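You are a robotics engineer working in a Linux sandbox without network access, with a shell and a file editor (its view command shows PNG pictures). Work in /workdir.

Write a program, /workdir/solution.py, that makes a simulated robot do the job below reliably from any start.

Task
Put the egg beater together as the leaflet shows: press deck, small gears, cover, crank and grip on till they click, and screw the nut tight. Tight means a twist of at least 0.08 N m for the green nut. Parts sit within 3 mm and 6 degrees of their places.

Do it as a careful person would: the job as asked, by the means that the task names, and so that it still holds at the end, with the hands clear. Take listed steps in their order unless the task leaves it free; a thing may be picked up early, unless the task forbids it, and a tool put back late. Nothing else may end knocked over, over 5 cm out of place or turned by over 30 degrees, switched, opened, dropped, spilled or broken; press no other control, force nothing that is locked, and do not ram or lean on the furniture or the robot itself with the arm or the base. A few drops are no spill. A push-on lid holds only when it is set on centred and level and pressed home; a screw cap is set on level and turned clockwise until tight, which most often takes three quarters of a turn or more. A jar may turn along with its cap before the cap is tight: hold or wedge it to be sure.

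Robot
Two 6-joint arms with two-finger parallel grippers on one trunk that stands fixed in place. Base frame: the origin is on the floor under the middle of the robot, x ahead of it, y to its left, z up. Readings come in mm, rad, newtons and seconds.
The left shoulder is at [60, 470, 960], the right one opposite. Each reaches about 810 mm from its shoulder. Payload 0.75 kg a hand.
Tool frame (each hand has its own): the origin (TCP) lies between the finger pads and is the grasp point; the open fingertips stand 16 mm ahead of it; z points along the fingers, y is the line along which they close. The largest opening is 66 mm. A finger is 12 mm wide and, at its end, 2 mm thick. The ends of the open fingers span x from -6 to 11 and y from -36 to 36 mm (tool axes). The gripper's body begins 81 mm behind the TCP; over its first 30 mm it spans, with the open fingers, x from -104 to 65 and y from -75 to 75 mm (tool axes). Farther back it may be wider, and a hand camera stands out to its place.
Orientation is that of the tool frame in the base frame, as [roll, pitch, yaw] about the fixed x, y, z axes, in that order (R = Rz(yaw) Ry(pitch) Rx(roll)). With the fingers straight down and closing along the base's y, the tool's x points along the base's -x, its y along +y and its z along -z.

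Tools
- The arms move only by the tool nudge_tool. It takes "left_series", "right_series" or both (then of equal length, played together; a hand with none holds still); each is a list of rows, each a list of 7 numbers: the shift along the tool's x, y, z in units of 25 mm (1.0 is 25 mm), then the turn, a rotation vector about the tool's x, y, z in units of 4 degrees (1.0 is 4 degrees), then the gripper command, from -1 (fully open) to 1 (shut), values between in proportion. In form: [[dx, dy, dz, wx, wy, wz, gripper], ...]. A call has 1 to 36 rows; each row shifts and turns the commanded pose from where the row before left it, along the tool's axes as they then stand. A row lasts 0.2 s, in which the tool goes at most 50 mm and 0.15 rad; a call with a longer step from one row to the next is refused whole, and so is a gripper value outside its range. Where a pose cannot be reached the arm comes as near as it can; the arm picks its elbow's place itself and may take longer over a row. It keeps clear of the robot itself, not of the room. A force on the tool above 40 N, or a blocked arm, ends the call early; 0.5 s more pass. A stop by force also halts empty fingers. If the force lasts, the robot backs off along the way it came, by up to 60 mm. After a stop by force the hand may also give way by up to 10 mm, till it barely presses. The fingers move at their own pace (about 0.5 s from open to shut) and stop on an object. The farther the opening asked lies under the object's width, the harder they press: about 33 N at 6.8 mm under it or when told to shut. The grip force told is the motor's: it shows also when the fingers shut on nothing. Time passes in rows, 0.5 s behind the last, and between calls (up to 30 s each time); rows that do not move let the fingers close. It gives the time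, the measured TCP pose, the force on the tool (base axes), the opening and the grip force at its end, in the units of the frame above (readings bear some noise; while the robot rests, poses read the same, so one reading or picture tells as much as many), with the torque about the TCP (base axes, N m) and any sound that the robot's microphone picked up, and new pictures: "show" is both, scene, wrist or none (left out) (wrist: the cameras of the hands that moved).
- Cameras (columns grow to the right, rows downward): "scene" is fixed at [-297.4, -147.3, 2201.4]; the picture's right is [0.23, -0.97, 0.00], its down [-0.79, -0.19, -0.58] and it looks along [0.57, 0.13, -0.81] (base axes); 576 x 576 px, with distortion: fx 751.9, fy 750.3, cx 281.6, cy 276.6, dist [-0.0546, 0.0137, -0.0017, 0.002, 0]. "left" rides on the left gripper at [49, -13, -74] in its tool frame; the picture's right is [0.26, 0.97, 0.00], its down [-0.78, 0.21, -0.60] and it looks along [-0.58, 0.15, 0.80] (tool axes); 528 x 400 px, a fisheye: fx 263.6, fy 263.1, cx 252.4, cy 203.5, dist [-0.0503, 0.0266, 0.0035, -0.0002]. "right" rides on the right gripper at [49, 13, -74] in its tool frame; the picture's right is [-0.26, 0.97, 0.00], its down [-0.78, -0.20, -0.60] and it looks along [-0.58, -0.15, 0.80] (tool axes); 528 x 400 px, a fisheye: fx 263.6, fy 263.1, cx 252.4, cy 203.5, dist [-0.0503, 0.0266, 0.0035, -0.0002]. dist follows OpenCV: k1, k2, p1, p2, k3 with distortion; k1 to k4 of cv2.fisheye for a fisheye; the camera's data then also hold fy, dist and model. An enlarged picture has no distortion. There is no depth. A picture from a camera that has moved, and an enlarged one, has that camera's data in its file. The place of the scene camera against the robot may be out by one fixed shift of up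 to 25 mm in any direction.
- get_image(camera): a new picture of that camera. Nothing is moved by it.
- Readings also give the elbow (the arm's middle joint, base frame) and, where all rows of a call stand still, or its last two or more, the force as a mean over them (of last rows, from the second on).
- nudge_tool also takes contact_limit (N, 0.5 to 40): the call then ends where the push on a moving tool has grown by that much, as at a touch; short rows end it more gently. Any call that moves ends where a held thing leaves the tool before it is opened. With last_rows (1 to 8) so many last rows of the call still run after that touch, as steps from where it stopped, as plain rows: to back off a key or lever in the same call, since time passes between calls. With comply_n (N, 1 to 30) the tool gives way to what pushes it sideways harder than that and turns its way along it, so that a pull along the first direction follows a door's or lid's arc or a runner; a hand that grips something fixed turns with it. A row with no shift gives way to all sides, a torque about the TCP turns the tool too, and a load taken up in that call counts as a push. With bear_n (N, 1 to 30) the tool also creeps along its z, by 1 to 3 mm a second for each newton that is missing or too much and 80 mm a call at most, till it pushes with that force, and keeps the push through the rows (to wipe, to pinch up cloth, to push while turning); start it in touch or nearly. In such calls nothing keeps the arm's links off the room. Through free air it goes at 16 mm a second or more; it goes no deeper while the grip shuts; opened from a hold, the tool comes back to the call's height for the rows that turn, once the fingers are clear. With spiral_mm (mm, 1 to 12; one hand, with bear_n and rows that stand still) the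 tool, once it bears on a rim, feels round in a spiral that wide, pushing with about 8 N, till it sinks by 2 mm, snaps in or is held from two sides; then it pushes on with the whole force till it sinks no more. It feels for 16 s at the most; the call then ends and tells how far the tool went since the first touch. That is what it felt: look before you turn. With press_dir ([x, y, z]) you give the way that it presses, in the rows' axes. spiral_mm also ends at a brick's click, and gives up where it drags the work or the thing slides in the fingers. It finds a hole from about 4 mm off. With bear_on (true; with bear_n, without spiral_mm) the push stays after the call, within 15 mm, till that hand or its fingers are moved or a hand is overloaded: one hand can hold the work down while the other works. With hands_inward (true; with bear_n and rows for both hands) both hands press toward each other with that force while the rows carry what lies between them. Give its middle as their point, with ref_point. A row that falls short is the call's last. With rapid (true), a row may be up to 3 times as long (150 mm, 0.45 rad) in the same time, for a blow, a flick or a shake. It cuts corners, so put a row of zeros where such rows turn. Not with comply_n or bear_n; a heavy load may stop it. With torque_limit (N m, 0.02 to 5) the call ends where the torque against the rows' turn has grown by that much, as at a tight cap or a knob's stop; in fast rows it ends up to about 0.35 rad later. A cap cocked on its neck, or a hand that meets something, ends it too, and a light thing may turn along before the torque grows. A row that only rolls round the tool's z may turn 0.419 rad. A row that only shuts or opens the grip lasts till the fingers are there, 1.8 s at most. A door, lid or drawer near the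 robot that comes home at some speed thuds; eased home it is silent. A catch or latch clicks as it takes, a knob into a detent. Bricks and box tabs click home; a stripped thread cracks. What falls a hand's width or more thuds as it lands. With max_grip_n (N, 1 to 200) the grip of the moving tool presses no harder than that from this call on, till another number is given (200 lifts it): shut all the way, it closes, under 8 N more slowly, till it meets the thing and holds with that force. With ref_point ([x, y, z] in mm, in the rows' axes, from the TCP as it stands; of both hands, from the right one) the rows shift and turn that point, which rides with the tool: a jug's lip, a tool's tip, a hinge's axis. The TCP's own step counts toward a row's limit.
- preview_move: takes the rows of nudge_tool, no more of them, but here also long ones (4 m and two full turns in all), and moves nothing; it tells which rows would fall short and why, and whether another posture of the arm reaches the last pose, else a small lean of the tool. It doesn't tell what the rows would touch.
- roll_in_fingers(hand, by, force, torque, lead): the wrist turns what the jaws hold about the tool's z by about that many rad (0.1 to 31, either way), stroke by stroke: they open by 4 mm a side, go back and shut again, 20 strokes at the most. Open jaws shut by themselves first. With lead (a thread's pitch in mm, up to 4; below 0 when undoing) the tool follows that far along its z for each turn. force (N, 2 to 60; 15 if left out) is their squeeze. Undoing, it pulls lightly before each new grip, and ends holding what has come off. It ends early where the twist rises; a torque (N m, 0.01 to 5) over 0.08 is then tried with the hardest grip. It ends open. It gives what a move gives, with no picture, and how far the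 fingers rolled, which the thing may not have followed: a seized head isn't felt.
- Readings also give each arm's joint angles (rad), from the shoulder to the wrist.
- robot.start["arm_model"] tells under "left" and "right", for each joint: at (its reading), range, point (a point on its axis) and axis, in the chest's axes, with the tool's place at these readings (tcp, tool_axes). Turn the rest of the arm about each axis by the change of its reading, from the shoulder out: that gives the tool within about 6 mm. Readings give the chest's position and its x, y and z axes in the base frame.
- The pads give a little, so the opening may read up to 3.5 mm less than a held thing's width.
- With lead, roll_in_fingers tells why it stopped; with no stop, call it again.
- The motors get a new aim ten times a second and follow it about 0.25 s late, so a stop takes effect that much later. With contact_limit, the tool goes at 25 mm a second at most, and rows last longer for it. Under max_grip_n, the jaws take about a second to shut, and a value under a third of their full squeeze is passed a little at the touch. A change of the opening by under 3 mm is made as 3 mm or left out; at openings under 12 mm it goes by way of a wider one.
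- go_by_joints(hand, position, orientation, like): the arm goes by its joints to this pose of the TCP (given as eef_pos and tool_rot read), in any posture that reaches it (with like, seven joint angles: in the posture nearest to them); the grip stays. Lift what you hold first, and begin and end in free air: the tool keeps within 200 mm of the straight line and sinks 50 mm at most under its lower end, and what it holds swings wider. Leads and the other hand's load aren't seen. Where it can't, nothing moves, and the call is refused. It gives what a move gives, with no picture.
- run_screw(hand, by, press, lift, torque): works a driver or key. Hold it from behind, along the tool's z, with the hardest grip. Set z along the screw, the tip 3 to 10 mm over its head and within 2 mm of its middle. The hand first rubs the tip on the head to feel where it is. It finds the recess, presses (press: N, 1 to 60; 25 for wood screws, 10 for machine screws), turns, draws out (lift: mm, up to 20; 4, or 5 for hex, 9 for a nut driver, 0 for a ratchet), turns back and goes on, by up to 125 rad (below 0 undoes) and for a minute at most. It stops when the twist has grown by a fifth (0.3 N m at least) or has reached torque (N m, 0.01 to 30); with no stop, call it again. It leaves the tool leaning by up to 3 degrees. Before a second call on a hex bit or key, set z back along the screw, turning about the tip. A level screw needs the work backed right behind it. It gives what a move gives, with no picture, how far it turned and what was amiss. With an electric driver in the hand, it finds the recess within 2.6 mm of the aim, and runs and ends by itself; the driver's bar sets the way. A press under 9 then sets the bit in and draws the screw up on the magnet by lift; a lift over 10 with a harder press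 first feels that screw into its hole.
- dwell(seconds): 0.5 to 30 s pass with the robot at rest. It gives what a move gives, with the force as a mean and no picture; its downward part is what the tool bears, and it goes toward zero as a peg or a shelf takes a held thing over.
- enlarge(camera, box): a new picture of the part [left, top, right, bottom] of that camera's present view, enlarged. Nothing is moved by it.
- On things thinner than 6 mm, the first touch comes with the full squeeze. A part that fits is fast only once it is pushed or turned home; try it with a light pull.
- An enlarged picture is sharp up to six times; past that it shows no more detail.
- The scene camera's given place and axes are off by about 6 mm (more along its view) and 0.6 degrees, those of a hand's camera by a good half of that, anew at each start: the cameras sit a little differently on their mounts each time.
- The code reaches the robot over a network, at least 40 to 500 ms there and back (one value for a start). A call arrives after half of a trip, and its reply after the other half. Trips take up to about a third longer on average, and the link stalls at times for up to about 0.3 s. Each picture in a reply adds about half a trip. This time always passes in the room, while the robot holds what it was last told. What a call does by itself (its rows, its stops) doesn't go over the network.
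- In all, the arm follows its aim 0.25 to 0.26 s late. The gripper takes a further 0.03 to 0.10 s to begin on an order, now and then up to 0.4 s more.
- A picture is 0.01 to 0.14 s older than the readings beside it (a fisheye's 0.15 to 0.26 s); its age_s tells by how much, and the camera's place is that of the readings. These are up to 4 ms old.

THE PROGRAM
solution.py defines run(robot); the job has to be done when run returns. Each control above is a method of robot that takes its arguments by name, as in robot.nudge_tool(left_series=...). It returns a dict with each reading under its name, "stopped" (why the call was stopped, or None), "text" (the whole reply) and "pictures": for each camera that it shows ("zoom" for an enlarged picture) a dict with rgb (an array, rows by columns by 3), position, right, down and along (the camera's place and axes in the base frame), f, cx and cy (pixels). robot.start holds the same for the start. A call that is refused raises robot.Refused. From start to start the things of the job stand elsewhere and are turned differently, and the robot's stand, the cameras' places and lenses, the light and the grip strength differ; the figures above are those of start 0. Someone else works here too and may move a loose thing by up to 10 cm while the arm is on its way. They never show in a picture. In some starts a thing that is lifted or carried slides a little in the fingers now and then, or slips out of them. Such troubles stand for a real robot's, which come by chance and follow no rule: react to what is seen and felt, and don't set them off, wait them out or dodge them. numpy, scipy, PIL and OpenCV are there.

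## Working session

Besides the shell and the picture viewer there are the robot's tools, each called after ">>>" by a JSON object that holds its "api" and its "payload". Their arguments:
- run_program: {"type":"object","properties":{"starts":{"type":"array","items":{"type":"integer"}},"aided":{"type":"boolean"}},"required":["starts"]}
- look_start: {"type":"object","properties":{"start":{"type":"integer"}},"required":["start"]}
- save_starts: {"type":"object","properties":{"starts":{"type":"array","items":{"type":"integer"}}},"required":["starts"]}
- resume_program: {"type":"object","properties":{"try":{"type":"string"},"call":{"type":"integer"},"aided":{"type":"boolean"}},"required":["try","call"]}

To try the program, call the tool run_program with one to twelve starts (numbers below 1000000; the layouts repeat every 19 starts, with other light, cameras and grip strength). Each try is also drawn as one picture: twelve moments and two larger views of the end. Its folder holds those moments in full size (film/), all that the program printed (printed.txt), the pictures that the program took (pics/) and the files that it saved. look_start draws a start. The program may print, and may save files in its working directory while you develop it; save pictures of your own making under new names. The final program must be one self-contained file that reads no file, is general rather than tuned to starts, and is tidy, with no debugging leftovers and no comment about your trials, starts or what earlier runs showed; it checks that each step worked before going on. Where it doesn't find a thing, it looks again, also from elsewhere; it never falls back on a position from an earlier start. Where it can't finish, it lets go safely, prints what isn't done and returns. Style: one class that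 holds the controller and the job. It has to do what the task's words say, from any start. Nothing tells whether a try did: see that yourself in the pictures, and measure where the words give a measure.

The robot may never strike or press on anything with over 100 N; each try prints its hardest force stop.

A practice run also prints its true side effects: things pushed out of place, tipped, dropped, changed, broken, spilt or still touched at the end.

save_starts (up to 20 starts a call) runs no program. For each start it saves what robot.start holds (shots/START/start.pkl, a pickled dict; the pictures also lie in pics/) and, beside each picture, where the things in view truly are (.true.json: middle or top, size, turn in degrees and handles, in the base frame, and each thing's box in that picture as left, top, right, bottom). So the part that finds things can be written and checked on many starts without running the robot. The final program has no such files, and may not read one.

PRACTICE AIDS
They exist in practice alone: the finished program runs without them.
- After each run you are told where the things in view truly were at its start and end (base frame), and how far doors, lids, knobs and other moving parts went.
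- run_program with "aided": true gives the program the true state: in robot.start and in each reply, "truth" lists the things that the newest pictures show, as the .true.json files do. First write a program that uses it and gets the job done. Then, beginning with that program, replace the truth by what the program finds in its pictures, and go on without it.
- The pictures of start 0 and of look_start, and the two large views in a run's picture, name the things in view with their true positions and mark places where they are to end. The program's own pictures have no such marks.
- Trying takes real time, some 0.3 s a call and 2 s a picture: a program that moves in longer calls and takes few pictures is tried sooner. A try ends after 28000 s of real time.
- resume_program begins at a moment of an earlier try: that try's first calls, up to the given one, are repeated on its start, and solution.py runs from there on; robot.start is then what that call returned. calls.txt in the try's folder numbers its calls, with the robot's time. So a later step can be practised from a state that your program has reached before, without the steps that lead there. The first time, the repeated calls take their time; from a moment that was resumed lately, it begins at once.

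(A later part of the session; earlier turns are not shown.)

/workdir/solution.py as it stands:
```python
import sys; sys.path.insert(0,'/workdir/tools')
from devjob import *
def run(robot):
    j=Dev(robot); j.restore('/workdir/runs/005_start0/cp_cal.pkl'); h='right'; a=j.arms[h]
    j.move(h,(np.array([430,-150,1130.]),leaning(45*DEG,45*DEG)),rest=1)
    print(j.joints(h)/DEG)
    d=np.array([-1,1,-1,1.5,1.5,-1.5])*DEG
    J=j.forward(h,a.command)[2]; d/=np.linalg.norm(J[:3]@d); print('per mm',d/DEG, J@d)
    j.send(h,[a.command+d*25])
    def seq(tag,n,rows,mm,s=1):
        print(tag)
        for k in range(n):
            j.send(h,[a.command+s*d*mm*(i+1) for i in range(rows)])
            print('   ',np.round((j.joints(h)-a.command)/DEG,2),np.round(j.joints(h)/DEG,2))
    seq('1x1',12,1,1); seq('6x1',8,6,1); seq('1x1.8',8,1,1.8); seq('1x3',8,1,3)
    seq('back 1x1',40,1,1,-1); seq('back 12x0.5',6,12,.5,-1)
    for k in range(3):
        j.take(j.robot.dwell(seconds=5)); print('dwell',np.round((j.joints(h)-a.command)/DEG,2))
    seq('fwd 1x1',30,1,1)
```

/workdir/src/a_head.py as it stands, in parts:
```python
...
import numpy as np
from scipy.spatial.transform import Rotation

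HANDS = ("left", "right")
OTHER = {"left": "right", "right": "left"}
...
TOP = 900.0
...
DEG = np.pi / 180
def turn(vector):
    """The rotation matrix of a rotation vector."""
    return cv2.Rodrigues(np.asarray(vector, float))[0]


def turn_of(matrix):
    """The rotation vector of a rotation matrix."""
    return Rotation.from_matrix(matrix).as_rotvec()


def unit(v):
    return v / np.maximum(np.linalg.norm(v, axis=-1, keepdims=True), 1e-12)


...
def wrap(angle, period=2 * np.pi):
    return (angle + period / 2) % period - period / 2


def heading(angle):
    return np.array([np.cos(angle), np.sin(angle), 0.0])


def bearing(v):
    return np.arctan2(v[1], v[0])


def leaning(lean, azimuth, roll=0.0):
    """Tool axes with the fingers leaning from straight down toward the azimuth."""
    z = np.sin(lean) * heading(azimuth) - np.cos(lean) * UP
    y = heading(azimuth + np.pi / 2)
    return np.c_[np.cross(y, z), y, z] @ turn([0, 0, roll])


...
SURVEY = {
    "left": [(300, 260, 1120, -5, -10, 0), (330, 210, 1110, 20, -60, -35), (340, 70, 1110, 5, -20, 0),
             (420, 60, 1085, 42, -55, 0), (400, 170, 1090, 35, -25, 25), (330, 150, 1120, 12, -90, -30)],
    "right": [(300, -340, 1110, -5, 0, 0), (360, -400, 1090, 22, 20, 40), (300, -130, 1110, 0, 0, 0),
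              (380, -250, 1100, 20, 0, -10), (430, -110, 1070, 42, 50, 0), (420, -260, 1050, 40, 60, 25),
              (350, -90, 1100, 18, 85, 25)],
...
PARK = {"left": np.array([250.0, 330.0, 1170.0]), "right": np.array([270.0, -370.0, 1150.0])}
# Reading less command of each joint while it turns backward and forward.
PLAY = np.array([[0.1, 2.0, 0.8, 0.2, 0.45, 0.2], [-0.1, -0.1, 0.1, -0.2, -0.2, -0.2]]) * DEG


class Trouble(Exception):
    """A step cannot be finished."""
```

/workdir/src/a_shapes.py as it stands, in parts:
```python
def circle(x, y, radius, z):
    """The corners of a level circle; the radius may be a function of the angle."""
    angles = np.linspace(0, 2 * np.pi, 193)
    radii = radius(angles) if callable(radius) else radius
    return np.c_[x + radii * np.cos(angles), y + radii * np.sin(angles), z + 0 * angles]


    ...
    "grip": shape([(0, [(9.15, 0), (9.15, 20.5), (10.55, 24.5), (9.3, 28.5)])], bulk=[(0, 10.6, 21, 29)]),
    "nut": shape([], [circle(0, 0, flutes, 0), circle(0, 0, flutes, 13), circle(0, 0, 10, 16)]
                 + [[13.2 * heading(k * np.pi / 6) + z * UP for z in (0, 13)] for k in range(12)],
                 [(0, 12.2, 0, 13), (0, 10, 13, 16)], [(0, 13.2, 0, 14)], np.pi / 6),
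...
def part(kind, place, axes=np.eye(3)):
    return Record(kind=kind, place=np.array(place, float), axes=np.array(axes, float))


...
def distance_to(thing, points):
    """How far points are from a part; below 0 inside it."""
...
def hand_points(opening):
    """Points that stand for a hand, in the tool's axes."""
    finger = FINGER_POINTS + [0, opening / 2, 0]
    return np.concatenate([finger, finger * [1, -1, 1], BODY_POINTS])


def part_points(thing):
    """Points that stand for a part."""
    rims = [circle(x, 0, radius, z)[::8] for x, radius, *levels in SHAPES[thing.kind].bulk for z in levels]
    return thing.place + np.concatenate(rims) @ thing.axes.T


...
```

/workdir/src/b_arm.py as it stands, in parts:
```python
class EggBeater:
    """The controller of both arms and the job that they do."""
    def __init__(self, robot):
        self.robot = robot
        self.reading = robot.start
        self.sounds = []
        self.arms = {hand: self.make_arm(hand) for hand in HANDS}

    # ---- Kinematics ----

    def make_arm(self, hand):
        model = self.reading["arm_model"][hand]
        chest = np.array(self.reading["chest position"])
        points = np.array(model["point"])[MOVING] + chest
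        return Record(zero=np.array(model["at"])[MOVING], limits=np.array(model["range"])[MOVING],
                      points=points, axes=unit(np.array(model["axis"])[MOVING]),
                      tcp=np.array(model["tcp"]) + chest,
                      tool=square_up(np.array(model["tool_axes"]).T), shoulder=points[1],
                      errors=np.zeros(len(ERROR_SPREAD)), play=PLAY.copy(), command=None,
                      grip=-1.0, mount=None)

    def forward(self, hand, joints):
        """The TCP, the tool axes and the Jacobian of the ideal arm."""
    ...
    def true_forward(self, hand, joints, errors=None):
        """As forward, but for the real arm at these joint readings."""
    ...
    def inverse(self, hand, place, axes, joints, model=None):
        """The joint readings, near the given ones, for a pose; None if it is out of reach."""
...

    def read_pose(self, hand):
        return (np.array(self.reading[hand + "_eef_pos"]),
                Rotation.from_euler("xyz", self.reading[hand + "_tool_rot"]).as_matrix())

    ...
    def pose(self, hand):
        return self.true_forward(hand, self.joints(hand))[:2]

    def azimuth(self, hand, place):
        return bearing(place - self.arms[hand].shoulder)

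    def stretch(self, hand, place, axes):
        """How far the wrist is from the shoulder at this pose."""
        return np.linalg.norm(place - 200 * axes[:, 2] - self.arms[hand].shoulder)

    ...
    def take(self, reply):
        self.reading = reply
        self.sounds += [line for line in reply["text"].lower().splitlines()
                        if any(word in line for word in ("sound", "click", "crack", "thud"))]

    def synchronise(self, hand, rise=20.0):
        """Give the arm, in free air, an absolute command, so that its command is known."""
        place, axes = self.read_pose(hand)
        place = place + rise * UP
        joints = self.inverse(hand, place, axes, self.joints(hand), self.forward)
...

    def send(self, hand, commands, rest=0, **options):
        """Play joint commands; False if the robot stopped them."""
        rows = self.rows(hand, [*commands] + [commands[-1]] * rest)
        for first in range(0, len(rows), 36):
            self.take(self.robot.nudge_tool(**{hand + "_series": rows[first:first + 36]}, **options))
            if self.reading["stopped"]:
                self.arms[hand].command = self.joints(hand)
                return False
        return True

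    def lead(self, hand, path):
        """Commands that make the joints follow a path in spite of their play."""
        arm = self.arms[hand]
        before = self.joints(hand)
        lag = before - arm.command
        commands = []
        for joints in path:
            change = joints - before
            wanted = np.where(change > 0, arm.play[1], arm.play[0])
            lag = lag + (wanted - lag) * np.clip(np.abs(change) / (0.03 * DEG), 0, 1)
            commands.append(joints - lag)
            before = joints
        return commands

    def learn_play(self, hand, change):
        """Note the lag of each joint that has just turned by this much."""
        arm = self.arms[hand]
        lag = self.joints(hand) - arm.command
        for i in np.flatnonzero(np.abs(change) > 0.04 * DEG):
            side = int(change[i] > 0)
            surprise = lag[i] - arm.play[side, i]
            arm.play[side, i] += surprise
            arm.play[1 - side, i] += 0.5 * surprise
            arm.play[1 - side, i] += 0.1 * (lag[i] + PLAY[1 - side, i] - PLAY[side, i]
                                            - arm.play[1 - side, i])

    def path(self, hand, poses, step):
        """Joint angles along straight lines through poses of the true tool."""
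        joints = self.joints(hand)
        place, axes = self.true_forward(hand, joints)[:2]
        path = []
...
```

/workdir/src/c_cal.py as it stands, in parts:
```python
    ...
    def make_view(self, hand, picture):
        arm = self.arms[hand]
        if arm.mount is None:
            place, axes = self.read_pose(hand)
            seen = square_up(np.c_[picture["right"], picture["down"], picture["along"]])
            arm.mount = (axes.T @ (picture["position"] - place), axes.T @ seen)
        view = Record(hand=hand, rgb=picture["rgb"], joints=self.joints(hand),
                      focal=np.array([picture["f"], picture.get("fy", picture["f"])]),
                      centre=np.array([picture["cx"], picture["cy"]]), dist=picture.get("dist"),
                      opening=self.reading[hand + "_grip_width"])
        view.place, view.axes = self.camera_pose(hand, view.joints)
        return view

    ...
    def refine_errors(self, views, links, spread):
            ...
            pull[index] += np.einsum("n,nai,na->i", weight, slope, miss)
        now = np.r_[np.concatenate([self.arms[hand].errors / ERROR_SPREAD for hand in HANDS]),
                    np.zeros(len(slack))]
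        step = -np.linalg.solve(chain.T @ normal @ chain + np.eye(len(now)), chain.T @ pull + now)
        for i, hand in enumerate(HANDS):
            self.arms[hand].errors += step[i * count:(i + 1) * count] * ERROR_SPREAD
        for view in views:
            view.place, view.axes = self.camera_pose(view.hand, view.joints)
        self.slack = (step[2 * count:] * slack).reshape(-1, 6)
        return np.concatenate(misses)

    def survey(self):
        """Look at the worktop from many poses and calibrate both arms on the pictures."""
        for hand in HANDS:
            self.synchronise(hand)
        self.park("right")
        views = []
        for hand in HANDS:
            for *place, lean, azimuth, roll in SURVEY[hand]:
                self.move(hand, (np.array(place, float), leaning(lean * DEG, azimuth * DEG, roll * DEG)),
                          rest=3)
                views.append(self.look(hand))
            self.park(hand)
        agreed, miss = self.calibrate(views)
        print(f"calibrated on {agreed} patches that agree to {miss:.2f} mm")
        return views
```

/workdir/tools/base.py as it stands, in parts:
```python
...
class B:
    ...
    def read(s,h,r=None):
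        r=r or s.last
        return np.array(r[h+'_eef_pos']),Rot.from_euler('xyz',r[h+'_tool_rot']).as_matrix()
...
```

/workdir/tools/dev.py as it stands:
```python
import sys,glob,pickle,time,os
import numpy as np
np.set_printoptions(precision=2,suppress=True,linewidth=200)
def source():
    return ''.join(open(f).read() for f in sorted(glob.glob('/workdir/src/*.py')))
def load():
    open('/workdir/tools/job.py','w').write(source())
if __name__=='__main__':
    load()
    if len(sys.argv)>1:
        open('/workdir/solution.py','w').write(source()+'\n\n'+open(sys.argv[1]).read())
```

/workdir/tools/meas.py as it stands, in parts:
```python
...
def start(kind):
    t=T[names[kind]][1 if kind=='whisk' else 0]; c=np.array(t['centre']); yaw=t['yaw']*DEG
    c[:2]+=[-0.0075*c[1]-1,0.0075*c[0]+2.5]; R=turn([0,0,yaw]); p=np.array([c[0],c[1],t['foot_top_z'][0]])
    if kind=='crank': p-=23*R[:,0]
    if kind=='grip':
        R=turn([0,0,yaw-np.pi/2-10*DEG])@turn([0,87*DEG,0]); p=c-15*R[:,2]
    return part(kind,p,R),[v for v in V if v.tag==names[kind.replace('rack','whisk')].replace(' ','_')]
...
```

View /workdir/v/a.png

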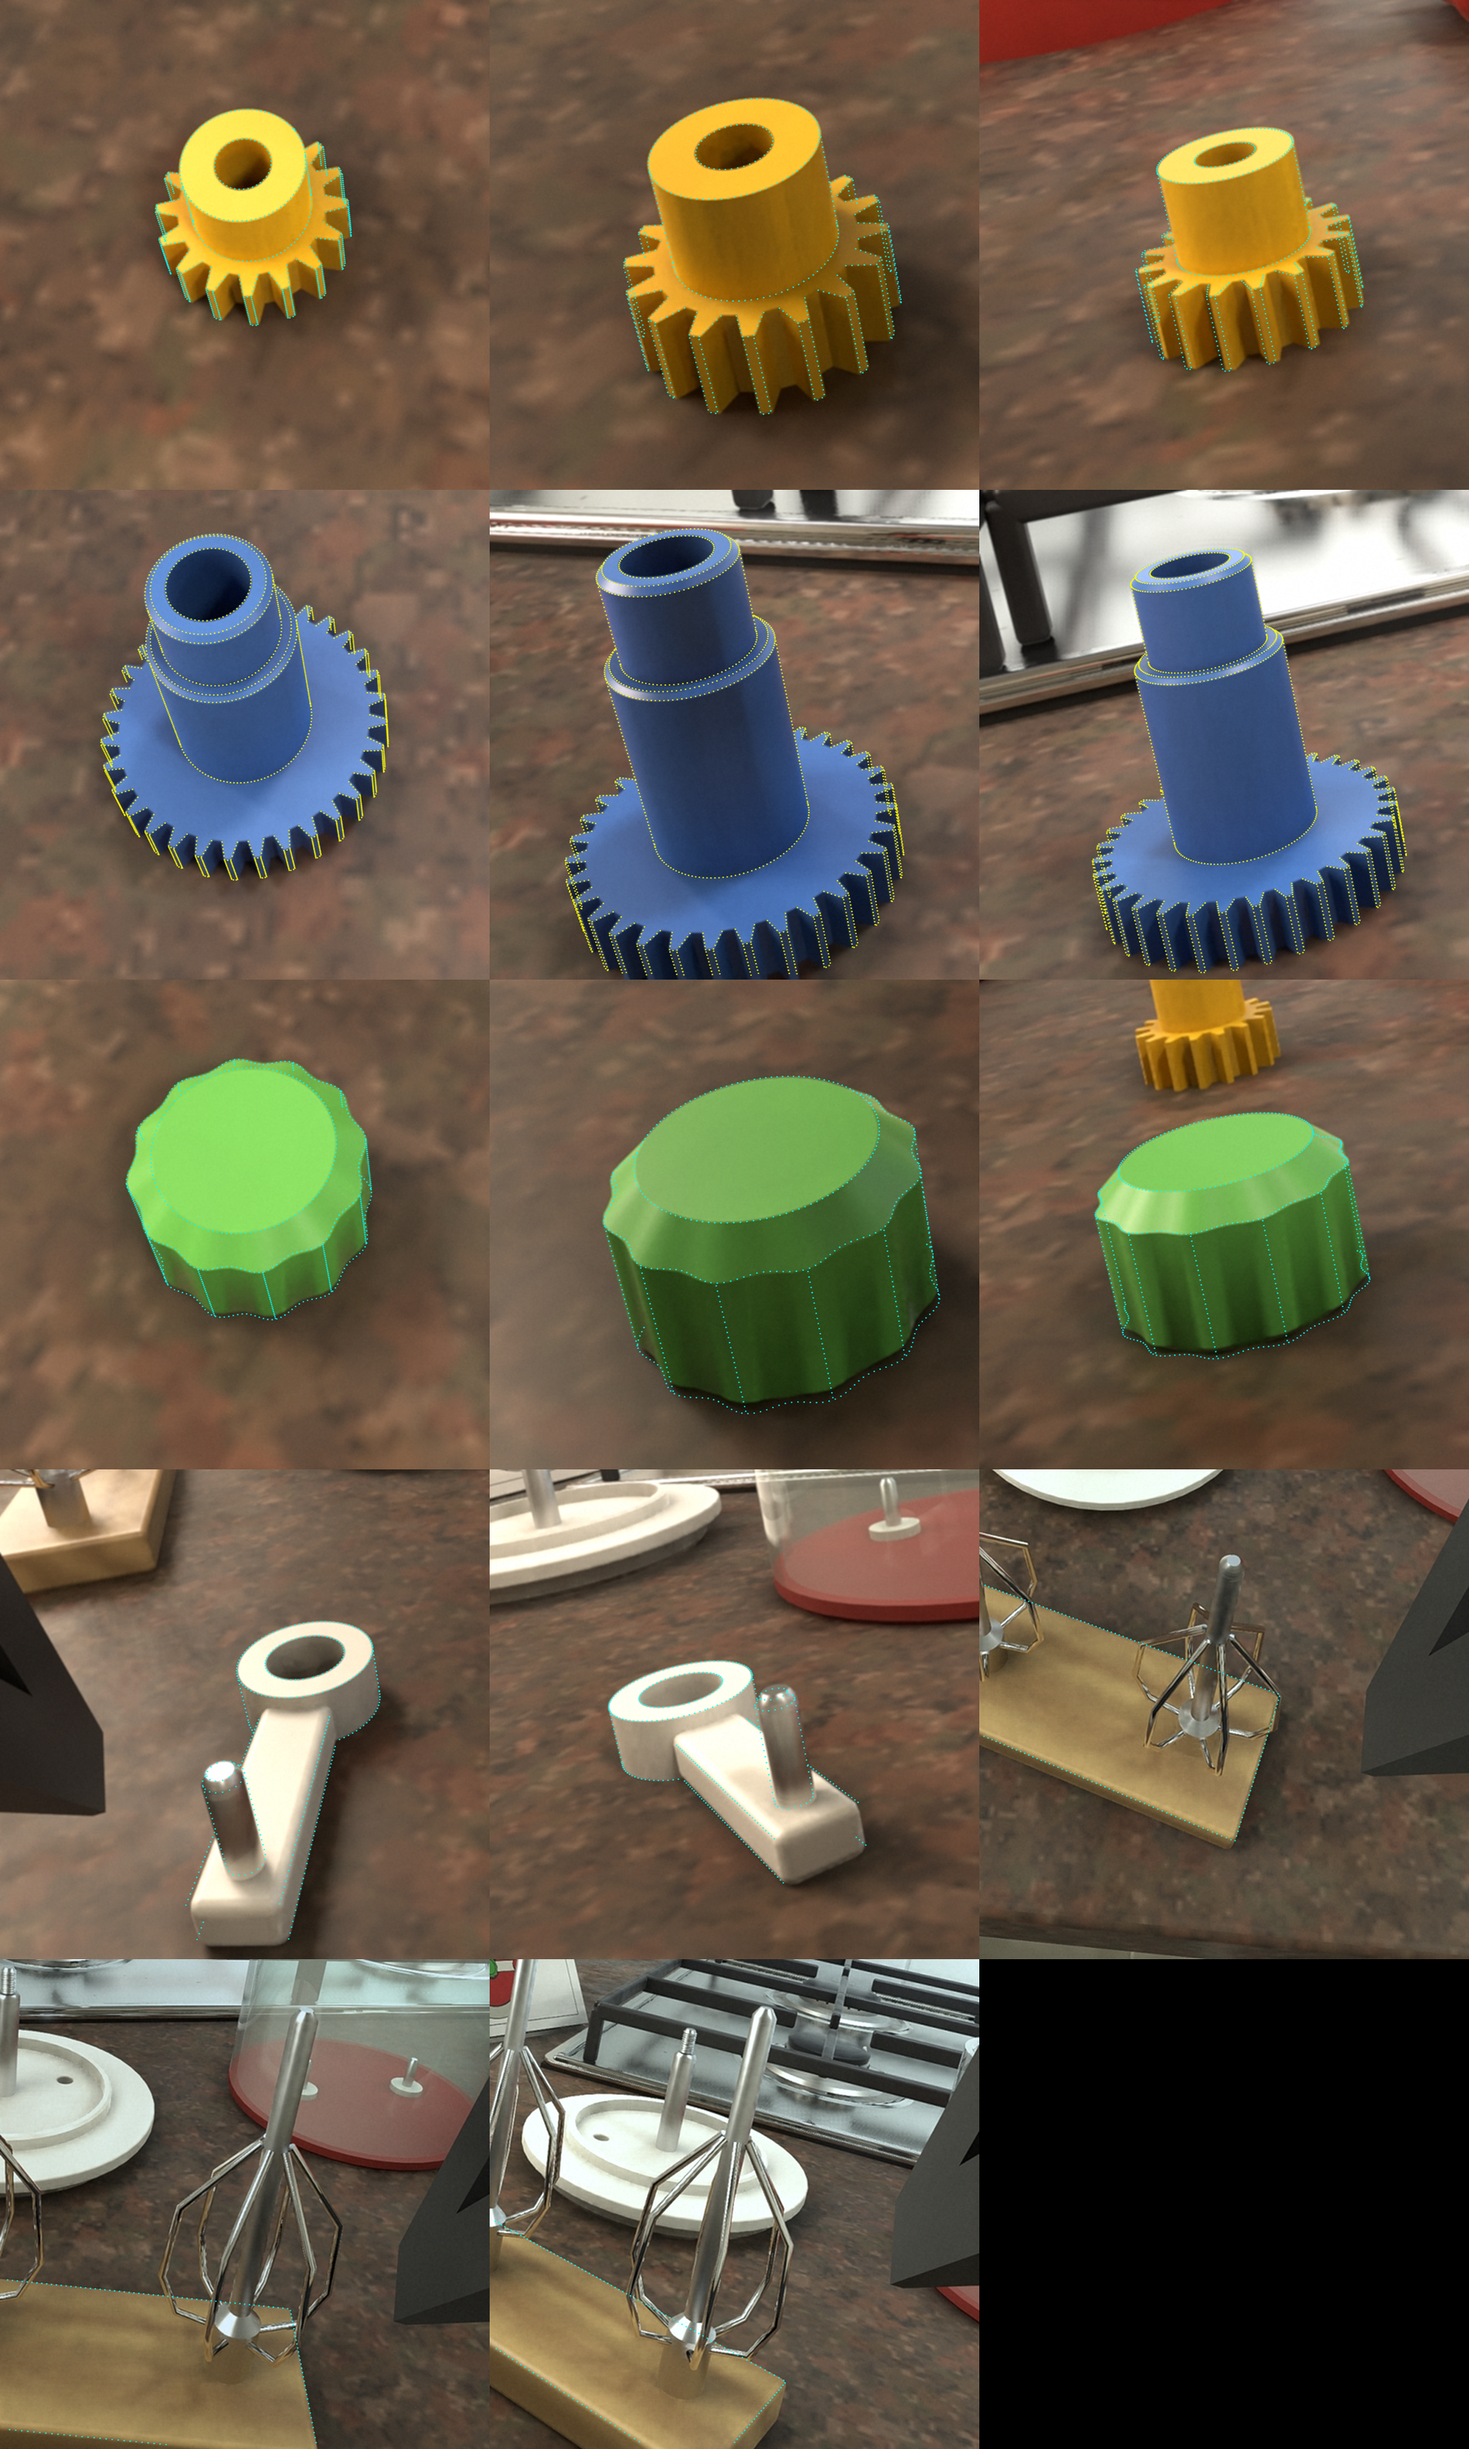

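```bash
cd /workdir && python3 - <<'EOF'
s=open('src/a_shapes.py').read()
s=s.replace("circle(0, 0, flutes, 0)","circle(0, 0, flutes, 0.8)").replace("for z in (0, 13)] for k","for z in (1, 13)] for k")
open('src/a_shapes.py','w').write(s)
s=open('src/a_head.py').read()
s=s.replace('''PLAY = np.array([[0.1, 2.0, 0.8, 0.2, 0.45, 0.2], [-0.1, -0.1, 0.1, -0.2, -0.2, -0.2]]) * DEG
''','''PLAY = np.array([[0.25, 2.1, 0.9, 0.15, 0.4, 0.3], [-0.05, 0.0, -0.05, -0.3, -0.15, -0.15]]) * DEG
# Turns of the joints that are too small to matter, and the joints' stiffness in N mm a rad.
STILL = np.array([0.015, 0.04, 0.03, 0.08, 0.04, 0.1]) * DEG
STIFFNESS = np.array([43.0, 190.0, 160.0, 10.0, 37.0, 10.0]) * 1000
# How far the wrist may be from the shoulder.
REACH = 596.0
''')
open('src/a_head.py','w').write(s)
s=open('src/b_arm.py').read()
s=s.replace('''        self.sounds = []
''','''        self.sounds = []
        self.things = []
        self.built = []
''')
s=s.replace("grip=-1.0, mount=None)","grip=-1.0, mount=None, load=None, hold=None)")
s=s.replace('''    def read_pose(self, hand):''','''    def posture(self, hand, place, axes):
        """The joint readings, roughly, for a pose; None if it is out of reach or awkward."""
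        arm = self.arms[hand]
        upper, fore = arm.points[2] - arm.shoulder, arm.points[4] - arm.points[2]
        wrist = place - np.linalg.norm(arm.tcp - arm.points[4]) * axes[:, 2] - arm.shoulder
        a, b, c = np.linalg.norm([upper, fore, wrist], axis=1)
        if not 200 < c < REACH + 3:
            return None
        ahead = unit((upper + fore) * [1, 1, 0])
        first, second = (np.arctan2(link[2], link @ ahead) for link in (upper, fore))
        rise = np.arcsin(wrist[2] / c) + np.arccos((a * a + c * c - b * b) / (2 * a * c))
        bend = np.arccos((c * c - a * a - b * b) / (2 * a * b))
        joints = np.r_[arm.zero[:3] + [wrap(bearing(ahead) - bearing(wrist)), first - rise,
                                       bend - first + second], 0, 0, 0]
        straight = self.forward(hand, joints)[1]
        joints[3:] = Rotation.from_matrix(straight.T @ axes).as_euler("ZYZ") * [-1, 1, -1]
        joints = joints - arm.errors[:6]
        inside = (joints > arm.limits[:, 0] + 0.1) & (joints < arm.limits[:, 1] - 0.1)
        return joints if inside.all() and joints[4] > 13 * DEG else None

    def read_pose(self, hand):''')
a=s.index('    def send('); 
s=s[:a]+'''    def send(self, hand, commands, rest=0, **options):
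        """Play joint commands; False if the robot stopped them."""
        arm = self.arms[hand]
        rows = self.rows(hand, [*commands] + [commands[-1]] * rest)
        for first in range(0, len(rows), 36):
            self.take(self.robot.nudge_tool(**{hand + "_series": rows[first:first + 36]}, **options))
            if self.reading["stopped"]:
                arm.command = self.joints(hand)
                return False
        return True

    def lead(self, hand, path):
        """Commands that make the joints follow a path in spite of their play."""
        arm = self.arms[hand]
        before = self.joints(hand)
        lag = before - arm.command
        commands = []
        for joints in path:
            change = joints - before
            lag = np.where(np.abs(change) > STILL, np.where(change > 0, arm.play[1], arm.play[0]), lag)
            commands.append(joints - lag)
            before = joints
        return commands

    def learn_play(self, hand, before, goal):
        """Note how each joint lags after a move from these angles toward those."""
        arm = self.arms[hand]
        now = self.joints(hand)
        for i in np.flatnonzero(np.abs(goal - before) > STILL):
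            side = int(goal[i] > before[i])
            surprise = np.clip(now[i] - goal[i], -0.5 * DEG, 0.5 * DEG)
            arm.play[side, i] += 0.7 * surprise
            arm.play[1 - side, i] += 0.2 * surprise
        arm.play += 0.05 * (PLAY - arm.play)

    def follow(self, hand, path, rest=0):
        """Take the joints along a path in free air."""
        before = path[-2] if len(path) > 1 else self.joints(hand)
        if not self.send(hand, self.lead(hand, path), rest):
            raise Trouble(f"the {hand} hand was stopped: {self.reading['stopped']}")
        self.learn_play(hand, before, path[-1])

    def line(self, hand, joints, poses, step):
        """Joint angles from the given ones along straight lines through poses of the true tool."""
        place, axes = self.true_forward(hand, joints)[:2]
        path = []
        for goal, goal_axes in poses:
            spin = turn_of(goal_axes @ axes.T)
            count = 1 + int(max(np.linalg.norm(goal - place), 300 * np.linalg.norm(spin)) / step)
            for share in np.arange(1, count + 1) / count:
                joints = self.inverse(hand, place + (goal - place) * share, turn(spin * share) @ axes, joints)
                if joints is None:
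                    raise Trouble(f"the {hand} hand cannot reach {np.round(goal)}")
                path.append(joints)
            place, axes = goal, goal_axes
        return path

    def move(self, hand, *poses, step=12.0, rest=0):
        """Go straight through poses in free air."""
        self.follow(hand, self.line(hand, self.joints(hand), poses, step), rest)

    def swing(self, hand, start, goal):
        """Joint angles between two postures, at a gentle pace."""
        jacobian = self.forward(hand, (start + goal) / 2)[2]
        change = goal - start
        count = 2 + int(max(np.linalg.norm(jacobian[:3] @ change) / 30, np.abs(change).max() / 0.11))
        shares = np.arange(1, count + 1) / count
        return list(start + np.outer(shares - np.sin(2 * np.pi * shares) / (4 * np.pi), change))

    def miss(self, hand, place, axes, point=np.zeros(3)):
        """How far a point of the tool is from where this pose puts it, and the turn missing."""
        tcp, tool = self.pose(hand)
        return place + axes @ point - tcp - tool @ point, turn_of(axes @ tool.T)

    def settle(self, hand, place, axes, within=0.5, point=np.zeros(3)):
        """Go to a pose close by, and correct until a point of the tool is within so much of its place."""
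        for attempt in range(8):
            shift, spin = self.miss(hand, place, axes, point)
            error = max(np.linalg.norm(shift * [1, 1, 0.4]), np.linalg.norm(spin) / (1.5 * DEG))
            if error < within * (1 + 0.1 * attempt):
                break
            self.move(hand, (place, axes))

    def set_grip(self, hand, opening, force=200):
        """Open the fingers to a width, or shut them with opening 0."""
        arm = self.arms[hand]
        arm.grip = float(np.clip(1 - opening / 33, -1, 1))
        self.send(hand, [arm.command], rest=1, max_grip_n=force)
        return self.opening(hand)

    def opening(self, hand):
        return self.reading[hand + "_grip_width"]
'''
s=s.replace('''        self.sounds += [line for line in reply["text"].lower().splitlines()
                        if any(word in line for word in ("sound", "click", "crack", "thud"))]
''','''        self.sounds += [line for line in reply["text"].lower().splitlines()
                        if any(word in line for word in ("sound", "click", "crack", "thud"))]
        for hand, arm in self.arms.items():
            if arm.load is not None:
                tcp, tool = self.pose(hand)
                arm.load.place, arm.load.axes = tcp + tool @ arm.hold[0], tool @ arm.hold[1]
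''')
open('src/b_arm.py','w').write(s)
open('src/b_plan.py','w').write('''
    # ---- Keeping clear ----

    def clearance(self, points, ignore=()):
        """The least distance of points from the worktop and the things on it."""
        gap = points[:, 2].min() - TOP
        low, high = points.min(0) - 140, points.max(0) + 140
        carried = [arm.load for arm in self.arms.values()]
        for thing in self.things:
            if ((low < thing.place) & (thing.place < high)).all() and not among(thing, [*ignore, *carried]):
                gap = min(gap, distance_to(thing, points).min())
        if self.things:
            hob = np.maximum(self.area.back - points[:, 0], points[:, 2] - TOP - 48)
            beyond = points[:, 1] + 0.4 * points[:, 0] - self.area.left
            leaflet = np.maximum(0.6 * (points[:, 2] - TOP - np.minimum(1.4 * beyond, 270)), 200 - points[:, 0])
            gap = min(gap, hob.min(), leaflet.min())
        return gap

    def body(self, hand, pose=None, opening=None, loaded=True):
        """Points that stand for a hand at a pose, and for what it holds."""
        arm = self.arms[hand]
        place, axes = pose or self.pose(hand)
        points = hand_points(self.opening(hand) if opening is None else opening)
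        if loaded and arm.load is not None:
            points = np.r_[points, part_points(part(arm.load.kind, *arm.hold))]
        return place + points @ axes.T

    def raised(self, hand, place, axes, height):
        """Poses from this one up to a height, drawn toward the shoulder as the reach demands."""
        reach = max(REACH, self.stretch(hand, place, axes))
        poses = []
        for z in np.linspace(place[2], height, 2 + int(abs(height - place[2]) / 20))[1:]:
            spot = np.r_[place[:2], z]
            wrist = spot - 200 * axes[:, 2] - self.arms[hand].shoulder
            excess = np.hypot(*wrist[:2]) - np.sqrt(reach ** 2 - wrist[2] ** 2)
            poses.append((spot - max(excess, 0) * heading(bearing(wrist)), axes))
        return poses

    def solve(self, hand, place, axes):
        """The joint readings for a pose; None if it is out of reach."""
        joints = self.posture(hand, place, axes)
        return None if joints is None else self.inverse(hand, place, axes, joints)

    def route(self, hand, place, axes):
        """The lowest clear way to a pose, as its room and three paths: up, across and down."""
        here, tool = self.pose(hand)
        goal = self.solve(hand, place, axes)
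        if goal is None:
            raise Trouble(f"the {hand} hand cannot reach {np.round(place)}")
        other = cKDTree(self.body(OTHER[hand]))
        best = -np.inf, []
        for height in range(int(min(here[2], place[2])), 1230, 25):
            try:
                up, down = ([joints] + (self.line(hand, joints, self.raised(hand, spot, turned, height), 21)
                                        if height > spot[2] else [])
                            for joints, spot, turned in ((self.joints(hand), here, tool), (goal, place, axes)))
            except Trouble:
                continue
            across = self.swing(hand, up[-1], down[-1])
            room = np.inf
            for joints in [up[-1], *across]:
                points = self.body(hand, self.true_forward(hand, joints)[:2])
                room = min(room, self.clearance(points), other.query(points[::3])[0].min() - 20)
                if room < best[0]:
                    break
            if room > best[0] + 1:
                best = room, [up[1:], across, down[-2::-1]]
            if room > 22:
                break
        return best

    def travel(self, hand, place, axes, rest=0):
        """Go to a pose, over whatever is in the way."""
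        room, paths = self.route(hand, place, axes)
        if room < 12 and not self.is_parked(OTHER[hand]):
            self.park(OTHER[hand])
            room, paths = self.route(hand, place, axes)
        if room < 5:
            raise Trouble(f"no clear way for the {hand} hand to {np.round(place)}")
        paths = [path for path in paths if path]
        for path in paths:
            self.follow(hand, path, rest if path is paths[-1] else 0)

    def is_parked(self, hand):
        return np.linalg.norm(self.pose(hand)[0] - PARK[hand]) < 40

    def park(self, hand):
        if not self.is_parked(hand):
            for path in self.route(hand, PARK[hand], leaning(10 * DEG, self.azimuth(hand, PARK[hand])))[1]:
                if path:
                    self.follow(hand, path)
''')
s=open('src/a_head.py').read()
s=s.replace("from scipy.spatial.transform","from scipy.spatial import cKDTree\nfrom scipy.spatial.transform")
s=s.replace('''def heading(angle):''','''def among(thing, things):
    return any(thing is other for other in things)


def heading(angle):''')
open('src/a_head.py','w').write(s)
s=open('src/c_cal.py').read()
s=s.replace('''                      opening=self.reading[hand + "_grip_width"])''','''                      hands=[(*self.pose(side), self.opening(side)) for side in HANDS])''')
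s=s.replace("        self.slack = (step[2 * count:] * slack).reshape(-1, 6)\n","")
s=s.replace('''                self.move(hand, (np.array(place, float), leaning(lean * DEG, azimuth * DEG, roll * DEG)),
                          rest=3)''','''                self.travel(hand, np.array(place, float), leaning(lean * DEG, azimuth * DEG, roll * DEG), rest=3)''')
open('src/c_cal.py','w').write(s)
EOF
python3 tools/dev.py; cat > tools/t2.py <<'EOF'
import sys; sys.path.insert(0,'/workdir/tools')
from devjob import *
st=pickle.load(open('shots/0/start.pkl','rb'))
j=EggBeater(Record(start=st))
for h in HANDS:
    for *p,l,a,r in SURVEY[h]+[(*PARK[h],10,j.azimuth(h,PARK[h])/DEG,0)]:
        p=np.array(p,float); R=leaning(l*DEG,a*DEG,r*DEG); t0=time.time(); q=j.posture(h,p,R); t1=time.time()
        if q is None: print(h,p,None,j.stretch(h,p,R)); continue
        f=j.forward(h,q); print(h,q/DEG,f[0]-p,turn_of(f[1]@R.T)/DEG,j.stretch(h,p,R).round(),round(t1-t0,4))
print(len(hand_points(20)))
EOF
python3 tools/t2.py
```

```text
left [ 39.62  -3.91  83.27   2.52 105.03  30.19] [ 0.04  0.21 -0.  ] [ 0.06 -0.04  0.04] 490.0 0.0016
left [40.4  -9.1  93.01  6.72 77.3  15.01] [ 0.04  0.18 -0.05] [ 0.03 -0.02  0.05] 458.0 0.0008
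left [ 56.21  28.8   38.76  -3.15 108.43  35.12] [0.1 0.2 0. ] [ 0.04 -0.05  0.05] 589.0 0.0008
left [ 46.67  10.48  81.61   7.64  46.52 -11.51] [ 0.02  0.11 -0.08] [ 0.01 -0.    0.03] 495.0 0.0004
left [ 46.8   -2.75  94.49 -14.89  56.19   1.53] [ 0.02  0.11 -0.01] [ 0.01 -0.02  0.02] 453.0 0.0004
left [ 45.87   6.81  70.8    8.3   93.72 -12.95] [ 0.02  0.15 -0.03] [ 0.02 -0.01  0.05] 526.0 0.0004
left [ 36.36 -25.94  94.29  -0.04 101.69  -0.  ] [ 0.01  0.16 -0.02] [ 0.03 -0.02  0.05] 454.0 0.0005
right [-107.81  -12.81   94.54    4.84   96.74  108.44] [-313.96 -414.76    0.01] [ -0.    -0.08 144.33] 453.0 0.0005
right [-91.97 -23.61 110.49 -20.68 101.01  69.38] [-376.37 -273.48   -0.02] [   1.29   37.26 -144.43] 393.0 0.0006
right [-135.79   12.81   63.63    0.04  103.59  135.79] [-538.22 -630.33    0.  ] [-0.01 -0.08 88.38] 544.0 0.0006
right [-122.17   -4.6    90.05  -17.39  104.86  129.19] [-527.49 -441.47   -0.01] [ 4.11  6.44 96.68] 468.0 0.0006
right [ 430. -110. 1070.] None 462.36164519055524
right [-99.49  -7.76 109.77 -14.4  115.47 132.69] [-435.88 -391.61    0.05] [ -5.59 -33.77  78.11] 395.0 0.0007
right [-129.22   14.37   65.26   11.1   115.03 -167.37] [-500.82 -693.45    0.06] [ -9.48 -11.76 -20.54] 540.0 0.0003
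right [-106.48  -27.78   99.64   -8.13  114.68  128.98] [-284.22 -260.26    0.  ] [ 0.03 -0.07 96.02] 434.0 0.0004
1241
```

```bash
cd /workdir && python3 - <<'EOF'
import pickle,numpy as np
np.set_printoptions(precision=3,suppress=True,linewidth=200)
st=pickle.load(open('shots/0/start.pkl','rb'))
for k,v in st['arm_model']['right'].items(): print(k,np.array(v))
EOF
```

```text
at [-0.707 -0.253  0.     1.584  0.     1.836 -0.706]
range [[-3.054  3.054]
 [-1.815  1.222]
 [ 0.     0.   ]
 [ 0.035  3.107]
 [-3.054  3.054]
 [-1.833  2.199]
 [-3.054  3.054]]
point [[  60.  -470.   -48.1]
 [  60.  -470.     0. ]
 [  60.  -470.     0. ]
 [  46.7 -458.7  305.4]
 [ 194.5 -584.9  352.9]
 [ 268.3 -647.9  376.6]
 [ 266.3 -646.2  271.9]]
axis [[ 0.     0.     1.   ]
 [ 0.649  0.76   0.   ]
 [ 0.     0.     0.   ]
 [ 0.649  0.76   0.   ]
 [ 0.739 -0.631  0.238]
 [ 0.649  0.76   0.   ]
 [-0.019  0.017 -1.   ]]
slides [False False False False False False False]
tcp [ 264.5 -644.6  176.9]
tool_axes [[-1.     0.001  0.019]
 [ 0.002  1.     0.017]
 [-0.018  0.017 -1.   ]]
```

```bash
cd /workdir && python3 - <<'EOF'
s=open('src/b_arm.py').read()
s=s.replace('''        joints = np.r_[arm.zero[:3] + [wrap(bearing(ahead) - bearing(wrist)), first - rise,''','''        sense = arm.axes[0, 2]
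        joints = np.r_[arm.zero[:3] + [sense * wrap(bearing(wrist) - bearing(ahead)), first - rise,''').replace("* [-1, 1, -1]","* [sense, 1, sense]")
open('src/b_arm.py','w').write(s)
s=open('src/a_head.py').read()
s=s.replace("[[0.25, 2.1, 0.9, 0.15, 0.4, 0.3], [-0.05, 0.0, -0.05, -0.3, -0.15, -0.15]]","[[0.15, 2.1, 0.9, 0.22, 0.4, 0.22], [-0.15, 0.0, -0.05, -0.22, -0.15, -0.22]]")
open('src/a_head.py','w').write(s)
EOF
python3 tools/dev.py; python3 tools/t2.py
```

```text
left [ 39.62  -3.91  83.27   2.52 105.03  30.19] [ 0.04  0.21 -0.  ] [ 0.06 -0.04  0.04] 490.0 0.0019
left [40.4  -9.1  93.01  6.72 77.3  15.01] [ 0.04  0.18 -0.05] [ 0.03 -0.02  0.05] 458.0 0.001
left [ 56.21  28.8   38.76  -3.15 108.43  35.12] [0.1 0.2 0. ] [ 0.04 -0.05  0.05] 589.0 0.0008
left [ 46.67  10.48  81.61   7.64  46.52 -11.51] [ 0.02  0.11 -0.08] [ 0.01 -0.    0.03] 495.0 0.0007
left [ 46.8   -2.75  94.49 -14.89  56.19   1.53] [ 0.02  0.11 -0.01] [ 0.01 -0.02  0.02] 453.0 0.0008
left [ 45.87   6.81  70.8    8.3   93.72 -12.95] [ 0.02  0.15 -0.03] [ 0.02 -0.01  0.05] 526.0 0.0008
left [ 36.36 -25.94  94.29  -0.04 101.69  -0.  ] [ 0.01  0.16 -0.02] [ 0.03 -0.02  0.05] 454.0 0.0006
right [ 26.81 -12.81  94.54   2.27 102.75  27.23] [ 0.04 -0.22 -0.  ] [-0.06 -0.02 -0.05] 453.0 0.0005
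right [ 10.97 -23.61 110.49   3.51  71.43  30.48] [-0.02 -0.22 -0.03] [-0.05 -0.   -0.06] 393.0 0.0004
right [ 54.79  12.81  63.63  -0.04 103.59  54.79] [ 0.14 -0.19  0.  ] [-0.06 -0.05 -0.06] 544.0 0.0004
right [ 41.17  -4.6   90.05 -13.28  79.53  31.86] [ 0.1  -0.21  0.03] [-0.04 -0.04 -0.05] 468.0 0.0004
right [ 42.21   5.04  91.72   7.77  41.8  -11.65] [ 0.07 -0.14 -0.05] [-0.01 -0.   -0.03] 462.0 0.0006
right [ 18.49  -7.76 109.77  33.22  50.97 -31.59] [ 0.   -0.15 -0.1 ] [-0.01  0.02 -0.04] 395.0 0.0006
right [ 48.22  14.37  65.26  10.65  85.89 -11.18] [ 0.12 -0.16 -0.04] [-0.02 -0.01 -0.06] 540.0 0.0005
right [ 25.48 -27.78  99.64  -0.04  98.17  -0.  ] [ 0.03 -0.2  -0.01] [-0.03 -0.01 -0.06] 434.0 0.0007
1241
```

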